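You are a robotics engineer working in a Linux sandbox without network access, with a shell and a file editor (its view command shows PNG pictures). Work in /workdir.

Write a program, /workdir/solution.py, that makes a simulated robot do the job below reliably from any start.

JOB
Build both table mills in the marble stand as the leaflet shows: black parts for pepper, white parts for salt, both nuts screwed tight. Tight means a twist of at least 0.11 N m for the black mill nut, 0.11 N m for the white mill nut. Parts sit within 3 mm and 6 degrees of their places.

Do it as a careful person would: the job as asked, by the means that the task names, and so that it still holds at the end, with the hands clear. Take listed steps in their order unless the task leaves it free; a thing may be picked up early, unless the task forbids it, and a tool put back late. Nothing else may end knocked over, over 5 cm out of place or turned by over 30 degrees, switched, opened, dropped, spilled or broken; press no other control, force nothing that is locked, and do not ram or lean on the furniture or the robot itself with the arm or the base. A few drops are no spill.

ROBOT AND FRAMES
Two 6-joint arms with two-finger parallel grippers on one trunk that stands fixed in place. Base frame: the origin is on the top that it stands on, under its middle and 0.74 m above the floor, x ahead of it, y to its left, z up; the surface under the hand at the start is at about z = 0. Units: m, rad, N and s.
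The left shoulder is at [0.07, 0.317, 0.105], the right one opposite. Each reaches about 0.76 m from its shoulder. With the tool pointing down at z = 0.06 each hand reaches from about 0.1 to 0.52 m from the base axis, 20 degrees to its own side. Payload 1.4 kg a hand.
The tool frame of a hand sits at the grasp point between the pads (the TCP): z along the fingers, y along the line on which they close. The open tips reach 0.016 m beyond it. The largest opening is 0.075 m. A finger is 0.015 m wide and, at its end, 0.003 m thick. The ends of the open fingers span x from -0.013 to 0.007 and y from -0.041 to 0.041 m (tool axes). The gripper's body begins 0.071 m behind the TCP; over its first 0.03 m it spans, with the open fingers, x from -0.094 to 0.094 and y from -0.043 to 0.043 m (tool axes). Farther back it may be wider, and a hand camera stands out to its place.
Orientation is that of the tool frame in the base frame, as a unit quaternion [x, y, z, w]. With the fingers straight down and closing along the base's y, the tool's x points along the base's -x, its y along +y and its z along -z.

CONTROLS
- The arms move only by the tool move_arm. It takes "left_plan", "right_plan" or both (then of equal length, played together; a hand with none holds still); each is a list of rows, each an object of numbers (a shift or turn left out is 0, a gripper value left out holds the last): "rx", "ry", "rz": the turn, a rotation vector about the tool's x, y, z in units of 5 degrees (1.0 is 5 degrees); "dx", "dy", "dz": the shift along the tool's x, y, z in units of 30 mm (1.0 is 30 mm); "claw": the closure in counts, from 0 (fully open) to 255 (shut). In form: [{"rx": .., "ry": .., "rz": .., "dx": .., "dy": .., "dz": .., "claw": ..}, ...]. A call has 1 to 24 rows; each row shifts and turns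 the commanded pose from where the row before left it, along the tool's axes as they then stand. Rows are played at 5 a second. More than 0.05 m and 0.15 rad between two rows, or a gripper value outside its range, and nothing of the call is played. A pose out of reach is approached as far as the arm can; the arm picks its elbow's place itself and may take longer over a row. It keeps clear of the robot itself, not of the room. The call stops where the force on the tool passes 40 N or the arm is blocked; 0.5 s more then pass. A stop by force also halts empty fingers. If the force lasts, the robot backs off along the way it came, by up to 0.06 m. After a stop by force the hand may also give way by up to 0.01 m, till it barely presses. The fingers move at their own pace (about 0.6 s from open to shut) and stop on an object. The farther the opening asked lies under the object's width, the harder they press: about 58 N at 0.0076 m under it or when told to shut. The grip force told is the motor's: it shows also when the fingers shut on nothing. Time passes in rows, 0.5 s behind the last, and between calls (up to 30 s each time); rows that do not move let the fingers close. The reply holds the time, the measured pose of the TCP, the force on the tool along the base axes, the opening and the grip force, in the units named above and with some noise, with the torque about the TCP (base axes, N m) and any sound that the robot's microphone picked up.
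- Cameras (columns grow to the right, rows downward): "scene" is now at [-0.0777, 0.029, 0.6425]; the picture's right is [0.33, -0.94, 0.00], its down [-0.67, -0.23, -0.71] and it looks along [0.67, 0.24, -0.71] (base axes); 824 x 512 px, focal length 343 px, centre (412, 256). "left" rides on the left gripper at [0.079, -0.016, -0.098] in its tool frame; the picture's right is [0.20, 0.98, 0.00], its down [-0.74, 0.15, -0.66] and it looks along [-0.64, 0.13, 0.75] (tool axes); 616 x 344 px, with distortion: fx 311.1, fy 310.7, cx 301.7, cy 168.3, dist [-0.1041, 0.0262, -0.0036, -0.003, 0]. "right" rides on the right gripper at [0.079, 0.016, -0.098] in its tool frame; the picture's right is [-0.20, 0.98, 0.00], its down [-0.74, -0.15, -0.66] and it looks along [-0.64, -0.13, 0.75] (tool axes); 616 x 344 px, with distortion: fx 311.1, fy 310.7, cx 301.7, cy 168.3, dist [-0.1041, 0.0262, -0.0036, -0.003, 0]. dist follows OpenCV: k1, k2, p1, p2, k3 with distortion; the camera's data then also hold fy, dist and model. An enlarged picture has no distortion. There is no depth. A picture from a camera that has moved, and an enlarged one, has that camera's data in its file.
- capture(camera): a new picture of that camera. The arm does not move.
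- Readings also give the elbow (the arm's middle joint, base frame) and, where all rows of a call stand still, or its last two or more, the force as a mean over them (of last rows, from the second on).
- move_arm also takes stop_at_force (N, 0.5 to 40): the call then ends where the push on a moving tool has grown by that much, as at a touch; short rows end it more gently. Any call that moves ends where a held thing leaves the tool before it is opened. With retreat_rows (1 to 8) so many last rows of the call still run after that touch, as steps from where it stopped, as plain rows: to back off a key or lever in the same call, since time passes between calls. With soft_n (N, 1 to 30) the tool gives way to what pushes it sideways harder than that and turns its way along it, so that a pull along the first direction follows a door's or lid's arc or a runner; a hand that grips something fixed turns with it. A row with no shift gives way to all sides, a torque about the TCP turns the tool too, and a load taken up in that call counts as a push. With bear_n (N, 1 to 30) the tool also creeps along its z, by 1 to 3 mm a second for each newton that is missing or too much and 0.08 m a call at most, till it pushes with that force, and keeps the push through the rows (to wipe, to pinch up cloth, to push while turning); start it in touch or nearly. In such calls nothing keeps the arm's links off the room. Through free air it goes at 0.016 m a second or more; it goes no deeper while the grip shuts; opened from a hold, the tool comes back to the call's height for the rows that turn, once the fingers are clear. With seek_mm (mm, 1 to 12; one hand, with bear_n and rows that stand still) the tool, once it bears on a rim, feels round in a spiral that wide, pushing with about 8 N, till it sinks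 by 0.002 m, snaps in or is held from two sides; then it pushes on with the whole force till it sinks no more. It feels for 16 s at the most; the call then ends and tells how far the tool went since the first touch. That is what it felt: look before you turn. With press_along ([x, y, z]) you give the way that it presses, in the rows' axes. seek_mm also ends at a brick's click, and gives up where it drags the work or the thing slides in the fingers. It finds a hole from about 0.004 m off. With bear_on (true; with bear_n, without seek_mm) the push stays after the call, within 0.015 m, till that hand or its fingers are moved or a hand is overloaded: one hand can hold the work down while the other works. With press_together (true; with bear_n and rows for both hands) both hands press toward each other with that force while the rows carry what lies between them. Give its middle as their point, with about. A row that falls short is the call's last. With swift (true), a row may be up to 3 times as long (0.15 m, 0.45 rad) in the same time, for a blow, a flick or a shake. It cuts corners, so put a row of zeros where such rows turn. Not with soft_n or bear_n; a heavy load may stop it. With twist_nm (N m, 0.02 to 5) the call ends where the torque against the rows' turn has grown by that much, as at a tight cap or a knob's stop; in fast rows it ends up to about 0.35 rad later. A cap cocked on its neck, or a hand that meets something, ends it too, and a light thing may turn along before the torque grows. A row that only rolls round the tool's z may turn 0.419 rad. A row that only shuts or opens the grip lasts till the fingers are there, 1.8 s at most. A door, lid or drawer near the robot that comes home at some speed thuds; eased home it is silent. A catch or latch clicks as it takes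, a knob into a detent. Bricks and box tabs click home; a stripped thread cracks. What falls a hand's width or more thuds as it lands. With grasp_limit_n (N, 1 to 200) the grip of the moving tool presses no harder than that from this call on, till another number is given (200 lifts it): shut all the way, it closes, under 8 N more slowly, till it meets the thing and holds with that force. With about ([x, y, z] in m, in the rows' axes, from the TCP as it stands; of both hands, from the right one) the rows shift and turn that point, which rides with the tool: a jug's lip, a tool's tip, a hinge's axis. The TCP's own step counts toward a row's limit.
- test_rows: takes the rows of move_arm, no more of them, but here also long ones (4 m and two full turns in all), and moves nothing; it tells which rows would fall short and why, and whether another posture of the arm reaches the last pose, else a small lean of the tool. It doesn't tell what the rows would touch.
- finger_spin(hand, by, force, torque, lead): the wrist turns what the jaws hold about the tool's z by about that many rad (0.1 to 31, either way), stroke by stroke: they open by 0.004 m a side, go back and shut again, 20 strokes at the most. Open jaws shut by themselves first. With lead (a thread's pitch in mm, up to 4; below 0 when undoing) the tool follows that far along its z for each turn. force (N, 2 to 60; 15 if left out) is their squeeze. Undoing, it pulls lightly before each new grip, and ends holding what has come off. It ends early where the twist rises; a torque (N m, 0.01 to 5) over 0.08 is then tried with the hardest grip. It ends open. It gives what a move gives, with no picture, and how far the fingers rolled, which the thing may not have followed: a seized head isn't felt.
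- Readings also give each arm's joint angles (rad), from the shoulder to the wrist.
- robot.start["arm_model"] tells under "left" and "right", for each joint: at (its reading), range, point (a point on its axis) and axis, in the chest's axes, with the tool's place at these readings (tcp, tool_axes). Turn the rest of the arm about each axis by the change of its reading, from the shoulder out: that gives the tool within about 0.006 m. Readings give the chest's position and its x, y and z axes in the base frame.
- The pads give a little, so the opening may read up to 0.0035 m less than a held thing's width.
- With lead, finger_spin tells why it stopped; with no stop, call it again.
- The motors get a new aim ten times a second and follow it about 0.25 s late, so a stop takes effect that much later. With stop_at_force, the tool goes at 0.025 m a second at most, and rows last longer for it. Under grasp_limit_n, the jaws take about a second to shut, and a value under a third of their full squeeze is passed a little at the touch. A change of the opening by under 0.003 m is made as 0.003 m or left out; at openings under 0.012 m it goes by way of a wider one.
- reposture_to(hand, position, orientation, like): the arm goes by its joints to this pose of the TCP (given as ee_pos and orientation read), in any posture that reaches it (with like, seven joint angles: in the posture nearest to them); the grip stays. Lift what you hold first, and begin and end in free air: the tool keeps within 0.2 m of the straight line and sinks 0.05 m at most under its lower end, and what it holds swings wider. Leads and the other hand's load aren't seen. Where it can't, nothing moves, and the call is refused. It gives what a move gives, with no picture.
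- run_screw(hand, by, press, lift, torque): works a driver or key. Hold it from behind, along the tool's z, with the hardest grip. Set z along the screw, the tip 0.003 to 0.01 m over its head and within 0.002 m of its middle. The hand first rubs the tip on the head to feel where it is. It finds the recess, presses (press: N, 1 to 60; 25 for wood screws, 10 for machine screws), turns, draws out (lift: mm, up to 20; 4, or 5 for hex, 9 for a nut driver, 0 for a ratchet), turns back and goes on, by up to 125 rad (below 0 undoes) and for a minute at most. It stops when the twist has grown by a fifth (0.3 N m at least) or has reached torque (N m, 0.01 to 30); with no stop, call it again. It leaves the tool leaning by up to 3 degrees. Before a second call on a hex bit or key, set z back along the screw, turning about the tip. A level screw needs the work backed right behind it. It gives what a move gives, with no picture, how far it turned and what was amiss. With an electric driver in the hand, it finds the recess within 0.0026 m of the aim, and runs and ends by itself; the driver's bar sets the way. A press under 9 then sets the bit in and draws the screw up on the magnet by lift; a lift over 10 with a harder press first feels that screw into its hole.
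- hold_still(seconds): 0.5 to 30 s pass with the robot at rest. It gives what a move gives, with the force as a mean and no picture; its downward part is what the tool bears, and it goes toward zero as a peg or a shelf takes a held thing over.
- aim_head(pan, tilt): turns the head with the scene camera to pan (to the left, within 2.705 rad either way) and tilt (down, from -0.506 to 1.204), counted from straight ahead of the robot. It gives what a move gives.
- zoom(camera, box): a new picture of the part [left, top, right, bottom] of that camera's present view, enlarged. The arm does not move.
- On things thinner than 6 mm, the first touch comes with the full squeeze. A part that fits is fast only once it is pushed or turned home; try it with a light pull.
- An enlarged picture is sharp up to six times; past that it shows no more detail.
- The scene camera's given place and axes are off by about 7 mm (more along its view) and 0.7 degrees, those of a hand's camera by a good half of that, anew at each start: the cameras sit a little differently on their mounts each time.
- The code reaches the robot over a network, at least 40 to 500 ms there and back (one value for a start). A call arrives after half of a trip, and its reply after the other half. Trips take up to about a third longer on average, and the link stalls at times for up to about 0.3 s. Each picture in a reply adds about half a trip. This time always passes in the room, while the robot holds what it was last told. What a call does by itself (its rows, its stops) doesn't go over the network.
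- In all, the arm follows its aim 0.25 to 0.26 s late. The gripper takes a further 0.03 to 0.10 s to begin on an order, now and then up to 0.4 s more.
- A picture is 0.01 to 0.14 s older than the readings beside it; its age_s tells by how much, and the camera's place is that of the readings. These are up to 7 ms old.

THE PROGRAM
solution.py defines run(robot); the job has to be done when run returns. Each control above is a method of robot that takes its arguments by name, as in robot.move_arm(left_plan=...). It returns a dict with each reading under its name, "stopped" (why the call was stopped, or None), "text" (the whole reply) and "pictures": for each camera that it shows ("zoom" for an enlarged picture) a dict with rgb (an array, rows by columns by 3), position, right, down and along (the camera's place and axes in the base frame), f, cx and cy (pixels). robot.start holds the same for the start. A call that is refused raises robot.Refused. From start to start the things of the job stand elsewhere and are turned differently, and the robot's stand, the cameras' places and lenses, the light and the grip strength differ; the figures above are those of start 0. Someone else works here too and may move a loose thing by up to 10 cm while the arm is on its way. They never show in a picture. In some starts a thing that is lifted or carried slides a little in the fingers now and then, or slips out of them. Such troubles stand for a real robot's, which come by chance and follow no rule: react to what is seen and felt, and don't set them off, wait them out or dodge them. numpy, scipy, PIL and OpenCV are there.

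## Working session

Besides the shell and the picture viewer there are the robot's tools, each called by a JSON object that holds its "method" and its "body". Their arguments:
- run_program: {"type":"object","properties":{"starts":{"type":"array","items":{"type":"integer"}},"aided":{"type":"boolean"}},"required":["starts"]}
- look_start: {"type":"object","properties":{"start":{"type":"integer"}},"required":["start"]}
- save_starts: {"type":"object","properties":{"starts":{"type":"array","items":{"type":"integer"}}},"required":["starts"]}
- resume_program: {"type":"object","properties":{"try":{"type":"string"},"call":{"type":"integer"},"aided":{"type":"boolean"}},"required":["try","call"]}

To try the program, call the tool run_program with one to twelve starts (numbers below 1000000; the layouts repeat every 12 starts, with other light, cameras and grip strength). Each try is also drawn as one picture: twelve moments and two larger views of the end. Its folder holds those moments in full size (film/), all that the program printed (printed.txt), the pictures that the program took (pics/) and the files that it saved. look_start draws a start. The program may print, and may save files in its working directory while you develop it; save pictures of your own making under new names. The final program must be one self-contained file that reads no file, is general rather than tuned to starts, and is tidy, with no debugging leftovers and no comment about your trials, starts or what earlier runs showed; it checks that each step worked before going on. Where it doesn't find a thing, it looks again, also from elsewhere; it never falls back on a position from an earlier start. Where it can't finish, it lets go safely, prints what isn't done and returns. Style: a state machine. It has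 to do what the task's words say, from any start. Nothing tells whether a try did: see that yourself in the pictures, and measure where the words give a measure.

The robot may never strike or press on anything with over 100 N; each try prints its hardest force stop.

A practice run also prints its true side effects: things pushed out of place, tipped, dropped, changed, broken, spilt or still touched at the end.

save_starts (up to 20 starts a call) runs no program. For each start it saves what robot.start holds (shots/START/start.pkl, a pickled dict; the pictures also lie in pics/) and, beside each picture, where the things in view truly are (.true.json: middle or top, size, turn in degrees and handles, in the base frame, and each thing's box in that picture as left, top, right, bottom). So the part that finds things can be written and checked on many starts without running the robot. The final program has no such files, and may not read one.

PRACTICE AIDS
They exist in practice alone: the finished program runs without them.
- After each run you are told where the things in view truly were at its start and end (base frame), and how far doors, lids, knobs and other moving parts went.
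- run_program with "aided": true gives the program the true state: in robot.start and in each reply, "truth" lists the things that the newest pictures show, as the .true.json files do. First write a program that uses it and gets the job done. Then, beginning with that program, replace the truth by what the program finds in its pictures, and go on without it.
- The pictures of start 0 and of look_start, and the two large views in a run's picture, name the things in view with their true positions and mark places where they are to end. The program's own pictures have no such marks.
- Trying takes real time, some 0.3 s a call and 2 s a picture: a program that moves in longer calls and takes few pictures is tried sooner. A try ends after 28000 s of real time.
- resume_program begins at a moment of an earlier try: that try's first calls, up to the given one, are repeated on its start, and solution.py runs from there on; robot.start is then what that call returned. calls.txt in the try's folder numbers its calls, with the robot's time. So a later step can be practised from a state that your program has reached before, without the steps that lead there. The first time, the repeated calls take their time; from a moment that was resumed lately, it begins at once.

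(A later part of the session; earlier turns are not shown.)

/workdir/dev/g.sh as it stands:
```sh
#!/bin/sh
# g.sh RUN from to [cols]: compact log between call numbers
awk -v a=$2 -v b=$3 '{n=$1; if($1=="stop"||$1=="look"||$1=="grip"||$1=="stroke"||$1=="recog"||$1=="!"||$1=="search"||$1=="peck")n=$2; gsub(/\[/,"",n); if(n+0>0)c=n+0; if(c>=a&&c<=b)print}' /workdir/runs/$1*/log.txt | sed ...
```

```bash
cd /workdir/dev; cat p8_pick.py
```

```text
# ---------------------------------------------------------------------------------- picking and putting down

# How high over a part's underside the fingertips take it.
HOLDS = {"jar": 0.076, "spring": 0.011, "ring": 0.012, "cone": 0.009, "crown": 0.025, "nut": 0.005}
# The tilts from which a part rights itself.
TOPPLES = {"jar": 0.25, "spring": 0.55, "ring": 0.8, "cone": 0.5, "crown": 0.65, "nut": 0.8}
GRIP_FORCE = 30
# Heights of a part's underside over the well's floor: where it may catch on its way in, each with the
# play that it has there; and where it is let go.
GATES = {"jar": [(0.014, 1.2 * MM)], "spring": [(0.148, 1.5 * MM), (0.140, 0.7 * MM)],
         "ring": [(0.148, 4 * MM), (0.102, 0.95 * MM)], "cone": [(0.148, 1.5 * MM), (0.140, 0.6 * MM)],
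         "crown": [(0.148, 4 * MM), (0.103, 1.2 * MM), (0.096, 0.7 * MM)], "nut": [(0.149, 1.2 * MM)]}
HOVERS = {kind: gates[0][0] + 0.025 for kind, gates in GATES.items()}
RELEASES = {"jar": 0.0, "spring": 0.112, "ring": 0.096, "cone": 0.120, "crown": 0.090, "nut": 0.146}


class Gone(Trouble):
    """A part is not where it was thought to be."""


def table_leans(kind, hold):
    """The leans at which the hand can stand a part on the table that it holds at this height of it."""
    return np.arange(-0.5, 0.62 + 7.5 * (hold if kind == "jar" else SHAPES[kind].height / 2), 0.05)


def holds_on(thing):
    """The stretches of a part's height where the fingertips may take it; None for taking it by its ends."""
    height = thing.shape.height
    if thing.lying and thing.kind == "jar":
        return [(0.03, 0.078), (0.122, 0.138)]      # its body and its shaft
    if thing.lying:
        return [(height / 2,) * 2] + [None] * (thing.kind != "spring")
    return [(HOLDS[thing.kind] if thing.upright else height - HOLDS["nut" if height < 0.03 else thing.kind],) * 2]


def borne_out(fit, least):
    """Whether a close look shows the part. A spring's outline is faint, but its coils are full of detail."""
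    if fit.shape is SHAPES["spring"]:
        return fit.score > least - 0.1 and fit.detail().mean() > (0.4 if fit.score > least + 0.1 else 0.8)
    return fit.score > least


def lies_after_all(fit):
    """Whether a close look shows a spring lying with one end toward the camera; from afar it seems to stand."""
    middle = fit.pose.on_axis(fit.shape.height / 2)
    axis = unit((middle - fit.view.eye) * vec(1, 1, 0))
    lying = Pose.along(middle - axis * fit.shape.height / 2, axis)
    return Fit(fit.view, fit.shape, lying, 0.003, vec(0.05, 0.05, 0.3), fit.screens).run().score > fit.score + 0.12


class Grasp:
    """How an arm is to get at a part: with the tool at `pose` to grip it, or to push it from there by `stroke`.

    The hand takes its first look from `back` behind that pose.
    """

    def __init__(self, arm, thing, pose, opening, back, stroke=None):
        self.arm, self.thing, self.pose, self.opening, self.back, self.stroke = arm, thing, pose, opening, back, stroke

    def goal(self):
        """The tool's pose in the arm's readings, going by where this arm last saw the part."""
        return self.thing.sightings.get(self.arm, self.thing.pose) * self.thing.pose.inverse() * self.pose

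    def allowed(self, margin=0.0):
        """Whether the robot would make this grasp's moves, even if the part lay off by the margin."""
        self.arm.open(self.opening)
        goal = self.goal()
        shifts = [-goal.axis * self.back * t for t in (1, 0.5, 0)] + [level(angle) * margin for angle in TURNS[::6]]
        shifts += [UP * 0.03] if self.stroke is None else [self.stroke / 2, self.stroke]
        return self.arm.reaches([goal.shifted(shift) for shift in shifts])


class Picker:
    """Takes parts off the table and puts them down again."""

    STROKES = (0.055, 0.085, 0.12)      # of a push
    SINK = 0.004                        # how far under a part's top the fingertips are sent to bear on it

    def __init__(self, crew):
        self.crew, self.world = crew, crew.world
        self.whim = 0.0     # how much chance has a say in its choices, so that a failure does not repeat itself

    def explore(self, rate, low, high, count):
        """Rates random points of a box, then more around the cheapest; gives the best free ones of unlike tool axes.

        `rate` takes an array for each of the box's sides; it gives arrays: cost, whether free, tool axes, and more.
        """
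        points = self.crew.chance.uniform(low, high, (count, len(low)))
        ratings = rate(*points.T)
        for spread in (0.05, 0.02):
            seeds = points[np.argsort(ratings[0])[:25]].repeat(12, axis=0)
            more = np.clip(self.crew.chance.normal(seeds, spread * np.subtract(high, low)), low, high)
            points, ratings = np.vstack([points, more]), [np.concatenate(pair) for pair in zip(ratings, rate(*more.T))]
        cost, free, R, *rest = ratings
        free, chosen = np.nonzero(free)[0], []
        while len(free) and len(chosen) < 30:
            best = free[np.argmin(cost[free])]
            chosen.append([values[best] for values in (cost, R, *rest)])
            free = free[norm((R[free] - R[best]).reshape(-1, 9)) > 0.2]
        return chosen

    def leans_over(self, mill, kind, leans):
        """Which of these leans leave the left hand enough ways to bring a part over its mill."""
        steps = np.arange(0.1, 0.71, 0.05)
        R = pointing(*grid(TURNS, steps))
        tips = mill.well + UP * (HOLDS[kind] + HOVERS[kind])
        slack = self.crew.left.chain.solve(tips - R @ TIPS, R)[1].reshape(len(TURNS), -1)
        return np.interp(leans, steps, (slack > 0.15).sum(axis=0), left=0, right=0) >= (7 if kind == "nut" else 3)

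    def planner_for(self, arm, thing, opening):
        """A planner for work at this part, and the height of what the part rests on.

        The robot's own limits go by the arm's readings, so they are shifted by as much as these are off there.
        """
        floor = max(thing.pose.point(thing.shape.corners)[:, 2].min(), 0.0)
        under = [slab for slab, least in ((BOARD, 0.005), (STAND, 0.02)) if floor > least]
        planner = self.crew.planner(arm, opening, without=[thing] + under)
        off = thing.middle - thing.middle_for(arm)
        planner.chain = Chain(arm.chain.side, off)
        planner.solids += [(shape, pose.shifted(off)) for shape, pose in World.KEEP_OUT if arm in thing.sightings]
        return planner, floor

    @staticmethod
    def unseen(arm, thing, p, R, solids):
        """For each pose of the tool, the share of the part that is hidden from the hand's camera."""
        eyes = p + R @ arm.camera.place
        solids = [(shape, pose) for shape, pose in solids if shape.gap(pose, thing.middle[None])[0] < 0.2]
        points = thing.middle + circle(0, 0, 0.003, thing.shape.radius + 0.003)[:40:10]
        return np.mean([any_hides(solids, eyes, point) for point in points], axis=0)

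    def grasps(self, arm, thing, mill, holds, cramped):
        """This arm's best free grasps, as (cost, Grasp); each fits the part in or serves toward that.

        For a `cramped` place, the fingers open less, the hand may lean any way and it comes nearer for its first look.
        """
        shape, kind, axis = thing.shape, thing.kind, thing.pose.axis
        endwise, holds = holds is None, holds or (shape.height / 2,) * 2
        width, tall = shape.height if endwise else shape.width_at(holds[0]), kind == "jar" and thing.upright
        opening, back = min(width + (0.012 if cramped else 0.02), WIDEST), 0.055 if cramped and not tall else 0.08
        planner, floor = self.planner_for(arm, thing, opening)
        by_shaft, screens = bool(width < shape.radius), planner.solids
        planner.solids = screens + [(JAR_BODY, thing.pose)] * by_shaft

        def rate(yaw, lean, side, hold):
            R = pointing(bearing(axis) + np.pi * ((yaw > 0) + endwise / 2) if thing.lying else yaw, lean, side)
            depth = (shape.radius - 0.001 - 0.008 * np.abs(np.sin(lean))) / np.cos(lean)
            depth = np.clip(depth, 0, 0.012) * thing.lying
            tips = thing.pose.p + axis * hold[:, None] + R[..., 2] * depth[:, None]
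            if thing.upright:
                cost = np.abs(lean - 0.35) + 1.5 * ~(self.leans_over(mill, kind, lean) & (arm is self.crew.left))
            elif endwise:
                cost = 4 + np.abs(lean - 0.3)
            else:
                up = -np.einsum("nij,i->nj", R, axis)
                wanted = np.arctan2(up[:, 0], up[:, 2])[:, None] + np.pi * np.arange(1 + shape.reversible)
                tilt = vec(*(np.abs(wrap(row[:, None] - table_leans(kind, height))).min()
                             for row, height in zip(wanted, hold)))
                cost = 3 * tilt + 1.5 * (tilt > TOPPLES[kind]) + by_shaft
                cost += 0.6 * (thing.lying & shape.reversible & (lean < 0))
            lower_tip = tips[:, 2] - floor - opening / 2 * np.abs(np.sin(side))
            p = tips + UP * np.maximum(0.003 * cramped - lower_tip, 0)[:, None] - R @ TIPS
            ways = [p - R[..., 2] * back * t for t in np.linspace(0, 1, 5)] + [p + UP * 0.03]
            q, slack, room = planner.judge(np.stack(ways, axis=1), R[:, None], floor)
            cost += planner.discomfort(slack, room) + 0.25 * np.abs(q[:, 0, 5]) + 3 * np.abs(side) + 0.5 * cramped
            cost += sum(1.5 * np.exp(-norm((R - other).reshape(-1, 9)) ** 2) for other in thing.shunned)
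            free = room > -0.003
            cost[free] += 2 * sum(self.unseen(arm, thing, ways[k][free], R[free], screens) for k in (0, 4))
            return cost, free, R, p

        least = 0.5 if tall else -0.8 if cramped else 0.1 if thing.upright else -0.5
        most, sway = (0.8, 0.5 * (not tall)) if cramped else (0.65, 0.0)
        low, high = (-np.pi, least, -sway, holds[0]), (np.pi, most, sway, holds[1])
        found = self.explore(rate, low, high, 2400 if cramped else 400)
        return [(cost, Grasp(arm, thing, Pose(p, R), opening, back)) for cost, R, p in found]

    def awkwardness(self, points):
        """How far these points lie from where a hand works best."""
        return np.min([np.abs(norm(points - arm.chain.base) - 0.33) for arm in self.crew.arms], axis=0)

    def push_offs(self, arm, thing, atop):
        """This arm's best strokes with shut fingers that get a part more into the open, as (cost, Grasp).

        The fingertips push from behind the part; or, `atop`, they bear on it beyond its middle and draw it along.
        """
        planner, floor = self.planner_for(arm, thing, 0.0)
        strokes = np.array([level(angle) * length for angle in TURNS for length in self.STROKES])
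        body = thing.pose.point(filling(thing.shape)[:, :3])
        centre = thing.pose.on_axis(min(thing.shape.height / 2, 0.045))
        paths = body + (strokes[:, None] * np.linspace(0, 1, 10)[:, None])[:, :, None]
        space = clearance(planner.solids, paths, 0.003, most=0.06)
        useful = (space.min(axis=1) > min(space[0, 0], 0.002) - 0.002) & (space[:, -1] > min(space[0, 0] + 0.008, 0.05))
        useful &= self.awkwardness(centre + strokes) < max(self.awkwardness(centre) - 0.01, 0.17)
        strokes, space = strokes[useful], space[useful, -1]
        if not len(strokes) or (atop and thing.kind == "jar" and thing.upright):
            return []

        def rate(number, yaw, lean, side, gap, aside):
            number = np.minimum(number.astype(int), len(strokes) - 1)
            stroke, way, R = strokes[number], unit(strokes[number]), pointing(yaw, lean, side)
            if atop:
                sunk = self.SINK - np.abs(R[:, 2, :2]) @ vec(0.006, 0.003)
                tips = centre + UP * (thing.rest_height - sunk)[:, None] - way * gap[:, None] * thing.shape.radius
                doubt = 1.6 - 2 * gap + (np.abs(way @ thing.pose.axis) if thing.lying else 1.0)
            else:
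                gap = gap + ((centre - body) @ way.T).max(axis=0)
                tips, doubt = at_height(centre, floor + 0.006) - way * gap[:, None], 0.0
            p = tips + np.cross(UP, way) * aside[:, None] * thing.shape.radius - R @ TIPS
            stations = [p - R[..., 2] * back for back in (0.06, 0.04, 0.02)]
            stations += [p + stroke * t for t in np.linspace(0, 1, 6)]
            q, slack, room = planner.judge(np.stack(stations, axis=1), R[:, None], floor)
            on_part = clearance([(thing.shape, thing.pose)], *planner.chain.balls(q[:, :4], planner.carried))
            free = (room > -0.003) & (on_part.min(axis=1) > -2 * self.SINK * atop)
            cost = planner.discomfort(slack, room) + 10 * ~free + 2 * np.abs(aside) + np.abs(side) + doubt
            cost += 10 * self.awkwardness(centre + stroke) - 40 * space[number] + 15 * norm(stroke)
            cost[free] += 4 * self.unseen(arm, thing, stations[0][free], R[free], planner.solids)
            return cost, free, R, p, stroke

        least, most, wide = (0.0, 0.5, 0.0) if atop else (0.011, 0.023, 0.4)
        low, high = (0, -np.pi, -0.65, -0.95, least, -wide), (len(strokes), np.pi, 0.65, 0.95, most, wide)
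        found = self.explore(rate, low, high, 4000)
        return [(cost, Grasp(arm, thing, Pose(p, R), 0.0, 0.06, stroke)) for cost, R, p, stroke in found]

    def choose(self, things, mill):
        """The most promising grasp of one of these parts; a push if none is free or many failed; else None."""
        def rank(offer):
            cost, grasp = offer
            return cost + grasp.thing.tries - grasp.thing.score + self.whim * self.crew.chance.random()

        pairs = list(itertools.product(self.crew.arms, things))
        grasps = (self.grasps(arm, thing, mill, holds, cramped)
                  for arm, thing in pairs for holds in holds_on(thing) for cramped in (False, True))
        pushes = (self.push_offs(arm, thing, atop) for arm, thing in pairs for atop in (False, True))
        for offers in (pushes, grasps) if min(len(thing.shunned) for thing in things) % 4 == 3 else (grasps, pushes):
            offers = sorted(itertools.chain(*offers), key=rank)
            for margin, (_, grasp) in itertools.product((0.007, 0.002), offers[:50]):
                if grasp.allowed(margin):
                    return grasp
        return None

    def shove(self, grasp):
        """Pushes a part out of a place where no grasp gets at it."""
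        arm, thing = grasp.arm, grasp.thing
        if not self.find(grasp):
            return
        for back in (0.035, 0.018):
            start, pose = grasp.goal(), thing.sightings[arm]
            arm.settle(start.shifted(-start.axis * back), 0.002)
            fit = self.look(arm, thing.shape, pose, 0.004, 0.02, self.furniture_by(thing, pose))
            if borne_out(fit, 0.5) and fit.share > 0.4:
                thing.sightings[arm] = pose.shifted(fit.pose.on_axis(thing.shape.height / 2) - thing.middle_for(arm))
        start = grasp.goal()
        way = arm.line(arm.pose, start, 0.005, 0.1) + arm.line(start, start.shifted(grasp.stroke), 0.004, 0.1)
        arm.play(arm.rows(way), stop_at_force=20)
        arm.slide(arm.pose.shifted(-arm.pose.axis * 0.06), step=0.01)
        self.world.replace(thing, Thing(thing.kind, thing.colour, thing.pose.shifted(0.7 * grasp.stroke)))

    def look(self, arm, shape, guess, spread, tilt, others=()):
        view = arm.camera.look(guess.point(shape.corners), 1.5 * spread + 0.003)
        return Fit(view, shape, guess, spread, tilt, screens=arm.fingers() + list(others)).run()

    def furniture_by(self, thing, pose):
        """The furniture as placed for an arm that sees this part at this pose."""
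        shift = pose.on_axis(thing.shape.height / 2) - thing.middle
        return [(shape, place.shifted(shift)) for shape, place in self.world.furniture()]

    def recognise(self, arm, thing):
        """Finds the part from where the hand waits; it may be of a like kind, or lie otherwise than was thought."""
        doubt, wire = 0.024 if thing.rough else 0.013, thing.kind == "spring"
        guess = thing.sightings.get(arm, thing.pose)
        view = arm.camera.look(guess.point(thing.shape.corners), 3 * doubt)
        spread = lopsided(thing.middle - view.eye, doubt / 2, doubt)
        first = Fit(view, thing.shape, guess, spread, 0.07, arm.fingers()).run(4)
        view = arm.camera.look(first.pose.point(thing.shape.corners), 0.012 + thing.shape.radius / 2)
        middle = first.pose.on_axis(thing.shape.height / 2)
        screens = arm.fingers() + self.furniture_by(thing, first.pose)
        alike = next(kinds for kinds in Spot.KINDS.values() if thing.kind in kinds)
        kinds = {kind for kind, _ in self.world.wanted() if kind in alike}
        fits = [(thing.kind, Fit(view, thing.shape, first.pose, 0.003, 0.04, screens).run())]
        large, spread = thing.shape.radius > 0.02, lopsided(middle - view.eye, 0.005, 0.004)
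        for lying in (False, True):
            if fits[0][1].score > (0.65 if large else 0.8) and lying and not thing.lying and not wire:
                break
            for kind in [thing.kind] if lying or large else sorted(kinds):
                for axis, height in stances(kind, lying):
                    point = view.on_plane(view.project(middle), middle[2] - thing.rest_height + height)
                    guess = Pose.along(point - axis * SHAPES[kind].height / 2, axis)
                    fit = Fit(view, SHAPES[kind], guess, spread, vec(0.07, 0.07, 0.2), screens)
                    fits.append((kind, fit.run(3 if wire else 1)))
        merits = np.array([fit.evidence + 0.04 * (abs(fit.pose.axis @ thing.pose.axis) > 0.9) for _, fit in fits])
        if wire:    # the right pose of a spring is the one that takes in all its coils
            covered = np.array([fit.detail().sum() for _, fit in fits])
            merits += covered / (covered.max() + 1)
        self.fits = [fits[i] for i in np.argsort(-merits)]  #DBG
        kind, fit = fits[np.argmax(merits)]
        if fit.share < (0.45 if kind != "jar" else 0.3 if fit.score < 0.68 else 0.2) or not borne_out(fit, 0.55):
            raise Gone(f"the {thing} is not where it was seen")
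        return Thing(kind, colour_of(fit, [thing.colour]), fit.pose, fit.score)

    def find(self, grasp):
        """Looks at the part from just behind the grasp, notes what it sees and tells whether the grasp still serves."""
        arm, thing = grasp.arm, grasp.thing
        thing.tries += 0.3
        thing.shunned.append(grasp.pose.R)
        arm.open(grasp.opening)
        goal = grasp.goal()
        self.crew.travel(arm, arm.chain.solve(goal.p - goal.axis * grasp.back, goal.R)[0])
        seen = self.recognise(arm, thing)
        axis = seen.pose.axis * (-1 if seen.shape.reversible and seen.pose.axis @ thing.pose.axis < 0 else 1)
        off, surprise = seen.middle - thing.middle, norm(seen.middle - thing.middle_for(arm))
        same = seen.label == thing.label and angle_between(axis, thing.pose.axis) < 0.4
        if same and norm(off) < (0.015 if thing.rough else 0.06):
            thing.sightings[arm] = thing.pose.turned(turn_onto(thing.pose.axis, axis), thing.middle).shifted(off)
            return surprise < 0.028 and grasp.allowed()
        if seen.among(other for other in self.world.loose if other is not thing and other.colour == seen.colour):
            raise Gone(f"the {thing} was mistaken for the {seen}")
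        self.world.replace(thing, seen)
        return False

    def pick(self, grasp):
        """Goes to the part and takes it; tells whether it did."""
        arm, thing = grasp.arm, grasp.thing
        if not self.find(grasp):
            return False
        thing.opening = grasp.opening
        pose = thing.sightings.pop(arm)
        self.close_in(arm, thing, pose, grasp.pose.inverse() * thing.pose, self.furniture_by(thing, pose))
        self.world.loose.remove(thing)
        arm.slide(arm.pose.shifted(UP * 0.03), step=0.008)
        arm.check_load()
        arm.review_grip()
        return True

    def close_in(self, arm, thing, pose, grip, screens):
        """Steers the open hand, by its camera, until the part lies in it as `grip` says, and shuts it."""
        for back in (0.035, 0.012, 0.0, 0.0, 0.0):
            goal, far = pose * grip.inverse(), back > 0.02
            station = goal.shifted(-goal.axis * back)
            touched = arm.slide(station, step=0.008 if back else 0.004, stop_at_force=None if far else 12)
            fit = self.look(arm, thing.shape, pose, 0.005 if far else 0.003, 0.02, screens)
            if thing.kind == "spring" and thing.upright and lies_after_all(fit):
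                raise Trouble(f"the {thing} does not stand as it seemed to")
            if borne_out(fit, 0.45):
                pose = fit.pose
            elif far or touched or not borne_out(fit, 0.3):
                raise Trouble(f"the {thing} was lost from sight")
            miss = norm(arm.pose.local(pose.on_axis(thing.shape.height / 2)) - grip.on_axis(thing.shape.height / 2))
            if not back and miss < (0.003 if touched or thing.shape.radius > 0.02 else 0.0013):
                break
        if miss > 0.005:
            raise Trouble(f"the fingers did not get round the {thing}")
        arm.take(thing, pose, GRIP_FORCE)

    def resting_place(self, arm):
        """The tool's pose that stands the held part, as upright as it can, on a free spot that suits the left hand.

        A part that is going to topple is turned so that the next grasp can stand it up.
        """
        thing, world = arm.load, self.world
        shape, grip = thing.shape, arm.grip
        spots = np.stack(grid(np.arange(0.16, 0.5, 0.02), np.arange(-0.16, 0.6, 0.02), [0.012]), axis=1)
        reach = norm((spots - self.crew.left.chain.base)[:, :2])
        space = clearance(world.solids(), spots[:, None], shape.radius, most=0.07)
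        merit = space - 0.2 * np.abs(reach - 0.33) - 0.05 * norm(spots - arm.pose.p)
        merit[(space < 0.02) | (reach < 0.2) | (reach > 0.5) | (norm(spots - arm.chain.base) > 0.58)] = -1
        order = np.argsort(-merit)[:60:3]
        leans = table_leans(thing.kind, grip.local(TIPS)[2])
        heights = pointing(0.0, leans)[:, 2] @ grip.axis
        leans = np.r_[leans[np.argsort(-(np.abs(heights) if shape.reversible else heights))[:4]], 0.3]
        number, yaw, lean = grid(order, TURNS[::2], leans)
        R = pointing(yaw, lean)
        axis = R @ grip.axis
        tilt = np.arccos(np.abs(axis[:, 2]) if shape.reversible else axis[:, 2])
        cost = 4 * tilt - 20 * merit[number] + self.whim * self.crew.chance.random(len(R))
        planner, topples = self.crew.planner(arm, thing.opening), tilt > TOPPLES[thing.kind]
        if topples.any():
            tips, worries = spots[number[topples], None] + UP * np.c_[[0.02, 0.05]], []
            for turn, next_lean in ((0.0, -0.5), (np.pi, 0.65)):
                axes = pointing(bearing(axis[topples]) + turn, next_lean)[:, None]
                worries.append(planner.discomfort(*planner.judge(tips - axes @ TIPS, axes)[1:]))
            cost[topples] += 2 + 2 * np.minimum(np.minimum(*worries), 2)
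        p = spots[number] - R @ grip.on_axis(shape.height / 2)
        p[:, 2] = -(grip.point(shape.corners) @ R[:, 2].T).min(axis=0)
        ways = np.stack([p, p + UP * 0.025, p - R[..., 2] * 0.06], axis=1)
        q, slack, room = planner.judge(ways, R[:, None])
        best = np.argmin(cost + planner.discomfort(slack, room) + 0.25 * np.abs(q[:, 0, 5]))
        if room[best] < 0:
            raise Trouble(f"there is no free spot for the {thing}")
        return Pose(p[best], R[best])

    def put_down(self, arm):
        """Stands the held part on the table; if it has turned in the fingers on the way, chooses its place anew."""
        thing = arm.load
        for _ in range(2):
            goal, grip = self.resting_place(arm), arm.grip
            self.crew.travel(arm, arm.chain.solve(goal.p + UP * 0.025, goal.R)[0])
            arm.review_grip()
            if angle_between(grip.axis, arm.grip.axis) < 0.1:
                break
        arm.settle(goal.shifted(UP * 0.014), 0.002)
        arm.slide(goal.shifted(-UP * 0.016), step=0.002, stop_at_force=6)
        thing.pose = arm.pose * arm.grip
        arm.let_go()
        arm.slide(arm.pose.shifted(-arm.pose.axis * 0.06), step=0.01)
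        self.world.replace(None, thing)
```

```bash
cd /workdir/dev; grep -n -E 'INJECT|pick:|deliver:|search:|choose:|check:|fit_in:|in place|tight|PICK|^!' ../runs/051_start74/log.txt | sed 's/  */ /g' | cut -c1-140
```

```text
5:[66 t16 cpu28] PICK left black jar [408.6 324. 74. ] lean 0.5 side 0.0 open 0.075 hold 0.076
12: INJECT 81 black jar row 2 at [389.3 320.1 140.2]
13:deliver: injected: the held thing left the tool
19:[144 t73 cpu59] PICK left black jar [410.7 322.2 74. ] lean 0.5 side 0.0 open 0.075 hold 0.076
47:the jar of the pepper mill is in place
48:[207 t162 cpu69] PICK left white jar [137.5 -29. 74. ] lean 0.5 side 0.0 open 0.075 hold 0.076
65:the jar of the salt mill is in place
66:[252 t213 cpu76] PICK left steel spring [359.7 159.8 8. ] lean 0.35 side -0.0 open 0.033 hold 0.011
75: INJECT 271 steel spring row 5 at [388.9 258.8 101. ]
76:deliver: injected: the held thing left the tool
82:[329 t262 cpu94] PICK left steel spring [354.5 187.3 6.3] lying lean 0.63 side 0.5 open 0.025 hold 0.008
92:pick: the fingers did not get round the steel spring
98:[390 t300 cpu109] PICK right steel spring [354.5 187.3 6.3] lying lean -0.49 side -0.5 open 0.025 hold 0.009
105:pick: the fingers did not get round the steel spring
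111:[451 t322 cpu124] PICK right steel spring [354.5 187.3 6.3] lying lean 0.68 side 0.5 open 0.025 hold 0.008
119:pick: the fingers did not get round the steel spring
125:[513 t363 cpu139] PICK right steel spring [354.5 187.3 6.3] lying lean -0.49 side -0.5 open 0.025 hold 0.009
133:pick: the fingers did not get round the steel spring
139:[577 t404 cpu155] PICK left steel spring [354.5 187.3 6.3] lying lean 0.52 side 0.49 open 0.025 hold 0.009
149:pick: the left hand got no hold of the steel spring
155:[641 t445 cpu170] PICK right steel spring [354.5 187.3 6.3] lying lean -0.49 side -0.5 open 0.025 hold 0.009
162:pick: the fingers did not get round the steel spring
168:[703 t486 cpu185] PICK left steel spring [354.5 187.3 6.3] lying lean -0.17 side 0.21 open 0.025 hold 0.007
183:[769 t536 cpu201] PICK left steel spring [201.5 69.4 6.3] lying lean 0.52 side 0.0 open 0.025 hold 0.007
197:[835 t606 cpu217] PICK left steel spring [211.3 110.1 8. ] lean 0.35 side 0.0 open 0.033 hold 0.011
213:the spring of the pepper mill is in place
214:choose: neither hand can get at the steel spring
224:[944 t699 cpu247] PICK left steel spring [565.3 518.6 8. ] lean 0.62 side -0.29 open 0.025 hold 0.011
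241:the spring of the salt mill is in place
242:[997 t758 cpu256] PICK left black ring [276.9 627.5 12. ] lean 0.61 side 0.0 open 0.054 hold 0.012
250: INJECT 1012 black ring row 10 at [298.6 578.6 128.7]
251:deliver: injected: the held thing left the tool
255:[1050 t796 cpu267] PICK left black ring [257.5 607.8 17. ] lying lean 0.8 side 0.03 open 0.046 hold 0.021
265: INJECT 1068 black ring row 16 at [327.3 442.4 235.1]
266:deliver: injected: the held thing left the tool
272:[1109 t838 cpu280] PICK left black ring [476.7 495.1 17. ] lying lean -0.16 side -0.15 open 0.036 hold 0.014
285:[1167 t886 cpu293] PICK left black ring [231. -25.6 17. ] lying lean 0.65 side 0.0 open 0.054 hold 0.019
292: INJECT 1181 black ring row 8 at [171.7 -49. 54.9]
293:deliver: injected: the held thing left the tool
299:[1220 t915 cpu305] PICK left black ring [195.7 -30.1 17. ] lying lean 0.45 side 0.0 open 0.054 hold 0.017
312:[1273 t958 cpu316] PICK left black ring [191.5 -27.2 12. ] lean 0.49 side -0.0 open 0.054 hold 0.012
336:the ring of the pepper mill is in place
343:[1381 t1074 cpu340] PICK left white ring [378.7 530.4 12. ] lean 0.31 side -0.27 open 0.046 hold 0.012
359:the ring of the salt mill is in place
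360:[1432 t1122 cpu347] PICK left black cone [127.1 496.4 10. ] lean 0.35 side 0.0 open 0.043 hold 0.009
368: INJECT 1447 black cone row 11 at [287.7 486.9 195.7]
369:deliver: injected: the held thing left the tool
379:check: the cone is not seen on the pepper mill
383:[1531 t1199 cpu375] PICK left black cone [224.4 504.5 10. ] lean 0.4 side 0.0 open 0.043 hold 0.009
400:the cone of the pepper mill is in place
401:[1582 t1257 cpu384] PICK left white cone [395.7 78.4 10. ] lean 0.35 side 0.0 open 0.043 hold 0.009
418:the cone of the salt mill is in place
419:[1634 t1313 cpu393] PICK left steel crown [311.9 52.8 25. ] lean 0.36 side 0.0 open 0.074 hold 0.025
436:the crown of the pepper mill is in place
437:[1688 t1369 cpu405] PICK left steel crown [340.7 239.3 25. ] lean 0.37 side 0.0 open 0.074 hold 0.025
444: INJECT 1703 steel crown row 4 at [335.5 232.6 163.4]
445:deliver: injected: the held thing left the tool
449:[1728 t1394 cpu415] PICK left steel crown [314.8 249.1 27. ] lying lean 0.56 side -0.0 open 0.074 hold 0.019
456: INJECT 1742 steel crown row 3 at [313.7 239.7 62.2]
458:deliver: the left arm stopped in row 1 (left hand): the held thing left the tool
462:[1768 t1431 cpu426] PICK left steel crown [328.9 252.6 27. ] lying lean 0.42 side 0.0 open 0.074 hold 0.02
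473:[1804 t1474 cpu431] PICK left steel crown [269.4 43.2 25. ] lean 0.38 side 0.0 open 0.074 hold 0.025
491:the crown of the salt mill is in place
492:[1863 t1537 cpu441] PICK left black nut [125.9 355.8 8.5] lean -0.16 side 0.32 open 0.038 hold 0.009
495:[1870 t1548 cpu443] PICK left black nut [125.9 355.8 8.5] lean -0.22 side -0.22 open 0.038 hold 0.007
503: INJECT 1884 black nut row 10 at [243.5 422.4 198.2]
504:deliver: injected: the held thing left the tool
509:[1913 t1585 cpu452] PICK left black nut [230.9 415. 13. ] lying lean -0.44 side 0.15 open 0.029 hold 0.01
511:pick: the black nut is not where it was seen
516:[1944 t1601 cpu461] PICK left black nut [230.8 415. 13. ] lying lean -0.47 side 0.2 open 0.029 hold 0.01
518:[1953 t1628 cpu463] PICK left black nut [228.8 426.7 8.5] upside lean 0.41 side 0.0 open 0.046 hold 0.012
520:pick: the black nut is not where it was seen
526:[1990 t1639 cpu474] PICK left white nut [417.7 227. 8.5] lean 0.35 side 0.0 open 0.046 hold 0.005
535: INJECT 2009 white nut row 3 at [386.5 224.2 108.5]
536:deliver: injected: the held thing left the tool
542:[2049 t1679 cpu486] PICK left white nut [421.8 231.4 13. ] lying lean 0.27 side 0.0 open 0.046 hold 0.006
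549: INJECT 2063 white nut row 6 at [359. 164. 60.6]
550:deliver: injected: the held thing left the tool
556:[2102 t1722 cpu497] PICK left white nut [415.3 232. 8.5] upside lean 0.65 side 0.0 open 0.046 hold 0.012
571:[2161 t1770 cpu510] PICK left white nut [284.7 103.7 13. ] lying lean -0.5 side 0.0 open 0.046 hold 0.004
586:[2217 t1814 cpu522] PICK left white nut [326.4 91.8 8.5] lean 0.35 side 0.0 open 0.046 hold 0.005
602:the nut of the salt mill is in place
666:the nut of the salt mill is tight
687:[2468 t2220 cpu573] PICK right black nut [ 353.4 -250.7 8.5] upside lean 0.76 side -0.03 open 0.038 hold 0.012
690:pick: the black nut was lost from sight
695:[2500 t2246 cpu583] PICK right black nut [ 353.4 -250.7 8.5] upside lean -0.11 side -0.0 open 0.046 hold 0.012
709:[2551 t2291 cpu594] PICK left black nut [200.7 0.1 8.5] upside lean 0.01 side 0.0 open 0.046 hold 0.012
721:[2594 t2333 cpu601] PICK left black nut [341.4 141. 8.5] upside lean 0.35 side 0.18 open 0.038 hold 0.011
723:pick: the black nut is not where it was seen
751:[2743 t2482 cpu651] PICK left black nut [103.6 424.2 13. ] lying lean -0.32 side -0.0 open 0.046 hold 0.005
753:pick: the black nut is not where it was seen
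818:[3053 t2800 cpu767] PICK left black nut [379.8 223.5 13. ] lying lean -0.13 side 0.0 open 0.038 hold 0.007
820:pick: the black nut is not where it was seen
891:search: a black nut is nowhere to be seen
898:check: the nut is not seen on the pepper mill
904:[3510 t3233 cpu936] PICK left black nut [230.9 415. 13. ] lying lean -0.44 side 0.17 open 0.029 hold 0.01
906:pick: the black nut is not where it was seen
911:[3540 t3249 cpu945] PICK left black nut [230.9 415. 13. ] lying lean 0.12 side -0.41 open 0.029 hold 0.004
913:pick: the black nut is not where it was seen
```

```bash
cd /workdir/dev; sh g.sh 051_start74 1880 1990 220; sh g.sh 051_start74 2400 2600 200 | head -60; ls ../runs/051_start74/ov | awk -F_ '$1+0>1910 && $1+0<1965' 
```

```text
 look 1880 0.76 d0.3 [-3.1 2.1 23.1]
 grip 1883 [-3.1 -0. 23.3] -> [-3.8 -0.6 24.7] [0.2 -0. -1.] w 0.0247 0.76
[1883 t1562 cpu444] DELIVER
 ! 1884 ['heard: thud']
 INJECT 1884 black nut row 10 at [243.5 422.4 198.2]
deliver: injected: the held thing left the tool
[1886 t1569 cpu444] RECOVER
[1887 t1570 cpu444] SURVEY
 UNMATCHED [('black mill nut', array([230., 413., 13.]), 157)]
 stand [306. 421.8] -92.0 lack [] clutter 10 nuw0.92 nub0.65L
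[1913 t1585 cpu452] PICK left black nut [230.9 415. 13.] lying lean -0.44 side 0.15 open 0.029 hold 0.01
 recog 1917 nut-0.0:0.45/0.42 nut-0.0:0.45/0.41 nut+1.0:0.38/0.32 nut-0.0:0.31/0.26 pale 0.63 det 0.46 off [-3.7 33.3 5.7]
pick: the black nut is not where it was seen
[1917 t1591 cpu453] RECOVER
[1918 t1594 cpu453] SURVEY
 UNMATCHED [('black mill nut', array([230., 413., 13.]), 157)]
 stand [306.1 421.8] -92.0 lack [] clutter 10 nuw0.92 nub0.63L
[1944 t1601 cpu461] PICK left black nut [230.8 415. 13.] lying lean -0.47 side 0.2 open 0.029 hold 0.01
 recog 1948 nut-1.0:0.66/0.66 nut+0.2:0.48/0.46 nut+1.0:0.51/0.49 nut-0.2:0.39/0.37 pale 0.47 det 0.55 off [-2.1 11.7 -0.]
[1953 t1628 cpu463] PICK left black nut [228.8 426.7 8.5] upside lean 0.41 side 0.0 open 0.046 hold 0.012
 recog 1956 nut+1.0:0.42/0.40 nut-0.0:0.45/0.42 nut+0.0:0.42/0.40 nut+0.0:0.40/0.38 pale 0.53 det 0.28 off [5.6 1.3 7.9]
pick: the black nut is not where it was seen
[1956 t1632 cpu464] RECOVER
[1957 t1635 cpu464] SURVEY
 changes 1987 []
 UNMATCHED [('black mill nut', array([230., 413., 13.]), 157)]
 stand [306. 421.8] -92.0 lack [('nut', 'black')] clutter 11 nuw0.92
[1990 t1639 cpu474] PICK left white nut [417.7 227. 8.5] lean 0.35 side 0.0 open 0.046 hold 0.005
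 search 2404 True 724 -> 518 [] 3.5
 bearings 2407 left [-0.3 -2.4 -0.1]
 search 2413 True 518 -> 410 [] 3.2
 bearings 2416 left [1.9 -1.1 -0.2]
 search 2422 True 410 -> 383 [] 3.4
 bearings 2424 left [2.5 -0.4 -0.4]
 search 2428 True 383 -> 351 [] 2.5
 bearings 2431 right [-1.5 0.6 0.7]
 search 2437 True 351 -> 332 [] 3.1
 bearings 2440 left [-1.1 -0.4 0.9]
 search 2444 True 332 -> 311 [] 2.3
 bearings 2447 right [-1.1 1. 1.4]
 search 2463 True 311 -> 250 ['black nut'] 8.3
 stand [306.1 421.7] -92.0 lack [] clutter 10 nub0.71U
[2468 t2220 cpu573] PICK right black nut [353.4 -250.7 8.5] upside lean 0.76 side -0.03 open 0.038 hold 0.012
 recog 2471 nut-1.0:0.58/0.58 nut+1.0:0.45/0.43 nut+0.1:0.49/0.46 nut-1.0:0.42/0.40 pale 0.63 det 0.58 off [-4.8 -2.8 20.3]
 look 2474 0.30 d0.2 [-2. 0.2 45.8]
pick: the black nut was lost from sight
[2474 t2228 cpu575] RECOVER
[2475 t2230 cpu575] SURVEY
 UNMATCHED [('black mill nut', array([230., 413., 13.]), 157)]
 stand [306.3 421.8] -92.0 lack [] clutter 11 nub0.71U
[2500 t2246 cpu583] PICK right black nut [353.4 -250.7 8.5] upside lean -0.11 side -0.0 open 0.046 hold 0.012
 recog 2503 nut-1.0:0.71/0.72 nut-1.0:0.67/0.67 nut-0.1:0.54/0.52 nut+0.1:0.53/0.52 pale 0.51 det 0.75 off [-4.3 -5. 5.9]
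 look 2506 0.50 d0.2 [-8.5 2.5 41.8]
 look 2508 0.49 d0.3 [0.1 -0.5 14.3]
 look 2510 0.57 d0.2 [0.1 1.6 1.8]
 look 2512 0.60 d0.2 [2.5 0.4 1.7]
 look 2514 0.60 d0.2 [0.5 0.5 3.5]
 grip 2517 [0.5 0. 3.5] -> [-0.2 -0.2 1.9] [-0.1 0. 1.] w 0.0278 0.55
[2517 t2262 cpu584] DELIVER
 grip 2520 [-0.2 -0.2 1.9] -> [-0.2 -0.2 1.9] [-0.1 0. 1.] w 0.0281 None
 stop 2522 row 11 (right hand): the force on [-0.8 0.4 3.3]
[2524 t2274 cpu585] SURVEY
 UNMATCHED [('black mill nut', array([230., 413., 13.]), 157)]
 stand [306.3 421.8] -92.0 lack [] clutter 11 nub0.71U
[2551 t2291 cpu594] PICK left black nut [200.7 0.1 8.5] upside lean 0.01 side 0.0 open 0.046 hold 0.012
 recog 2554 nut-1.0:0.72/0.72 nut-1.0:0.63/0.63 nut-0.0:0.48/0.47 nut+1.0:0.44/0.41 pale 0.58 det 0.49 off [-16.1 -7. -3.6]
 look 2557 0.46 d0.2 [-4.8 0.2 36.4]
 look 2559 0.49 d0.2 [-0.8 2.1 14.2]
 look 2561 0.58 d0.1 [-1.1 -0. 4.1]
 grip 2564 [-1.1 -0. 4.1] -> [-0.8 -0.3 3.2] [0. -0. 1.] w 0.0278 0.54
[2564 t2305 cpu595] DELIVER
 grip 2566 [-0.8 -0.3 3.2] -> [1.9 -0.4 1.7] [-0. -0. 1.] w 0.0281 0.5
 stop 2569 row 14 : the force on the tool cha [-0.6 -0.2 0.3]
[2571 t2319 cpu595] SURVEY
 UNMATCHED [('black mill nut', array([230., 413., 13.]), 157)]
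 stand [306.2 421.7] -92.0 lack [] clutter 11 nub0.71U
[2594 t2333 cpu601] PICK left black nut [341.4 141. 8.5] upside lean 0.35 side 0.18 open 0.038 hold 0.011
 recog 2597 nut-1.0:0.51/0.51 nut-1.0:0.51/0.50 nut+0.1:0.55/0.54 nut+1.0:0.35/0.31 pale 0.5 det 0.54 off [9.4 -4.4 2.9]
pick: the black nut is not where it was seen
[2597 t2338 cpu602] RECOVER
[2598 t2340 cpu602] SURVEY
 changes 2625 []
 UNMATCHED [('black mill nut', array([230., 413., 13.]), 157)]
 stand [306.3 421.8] -92.0 lack [('nut', 'black')] clutter 10 
1917_410.jpg
1948_411.jpg
1956_412.jpg
```

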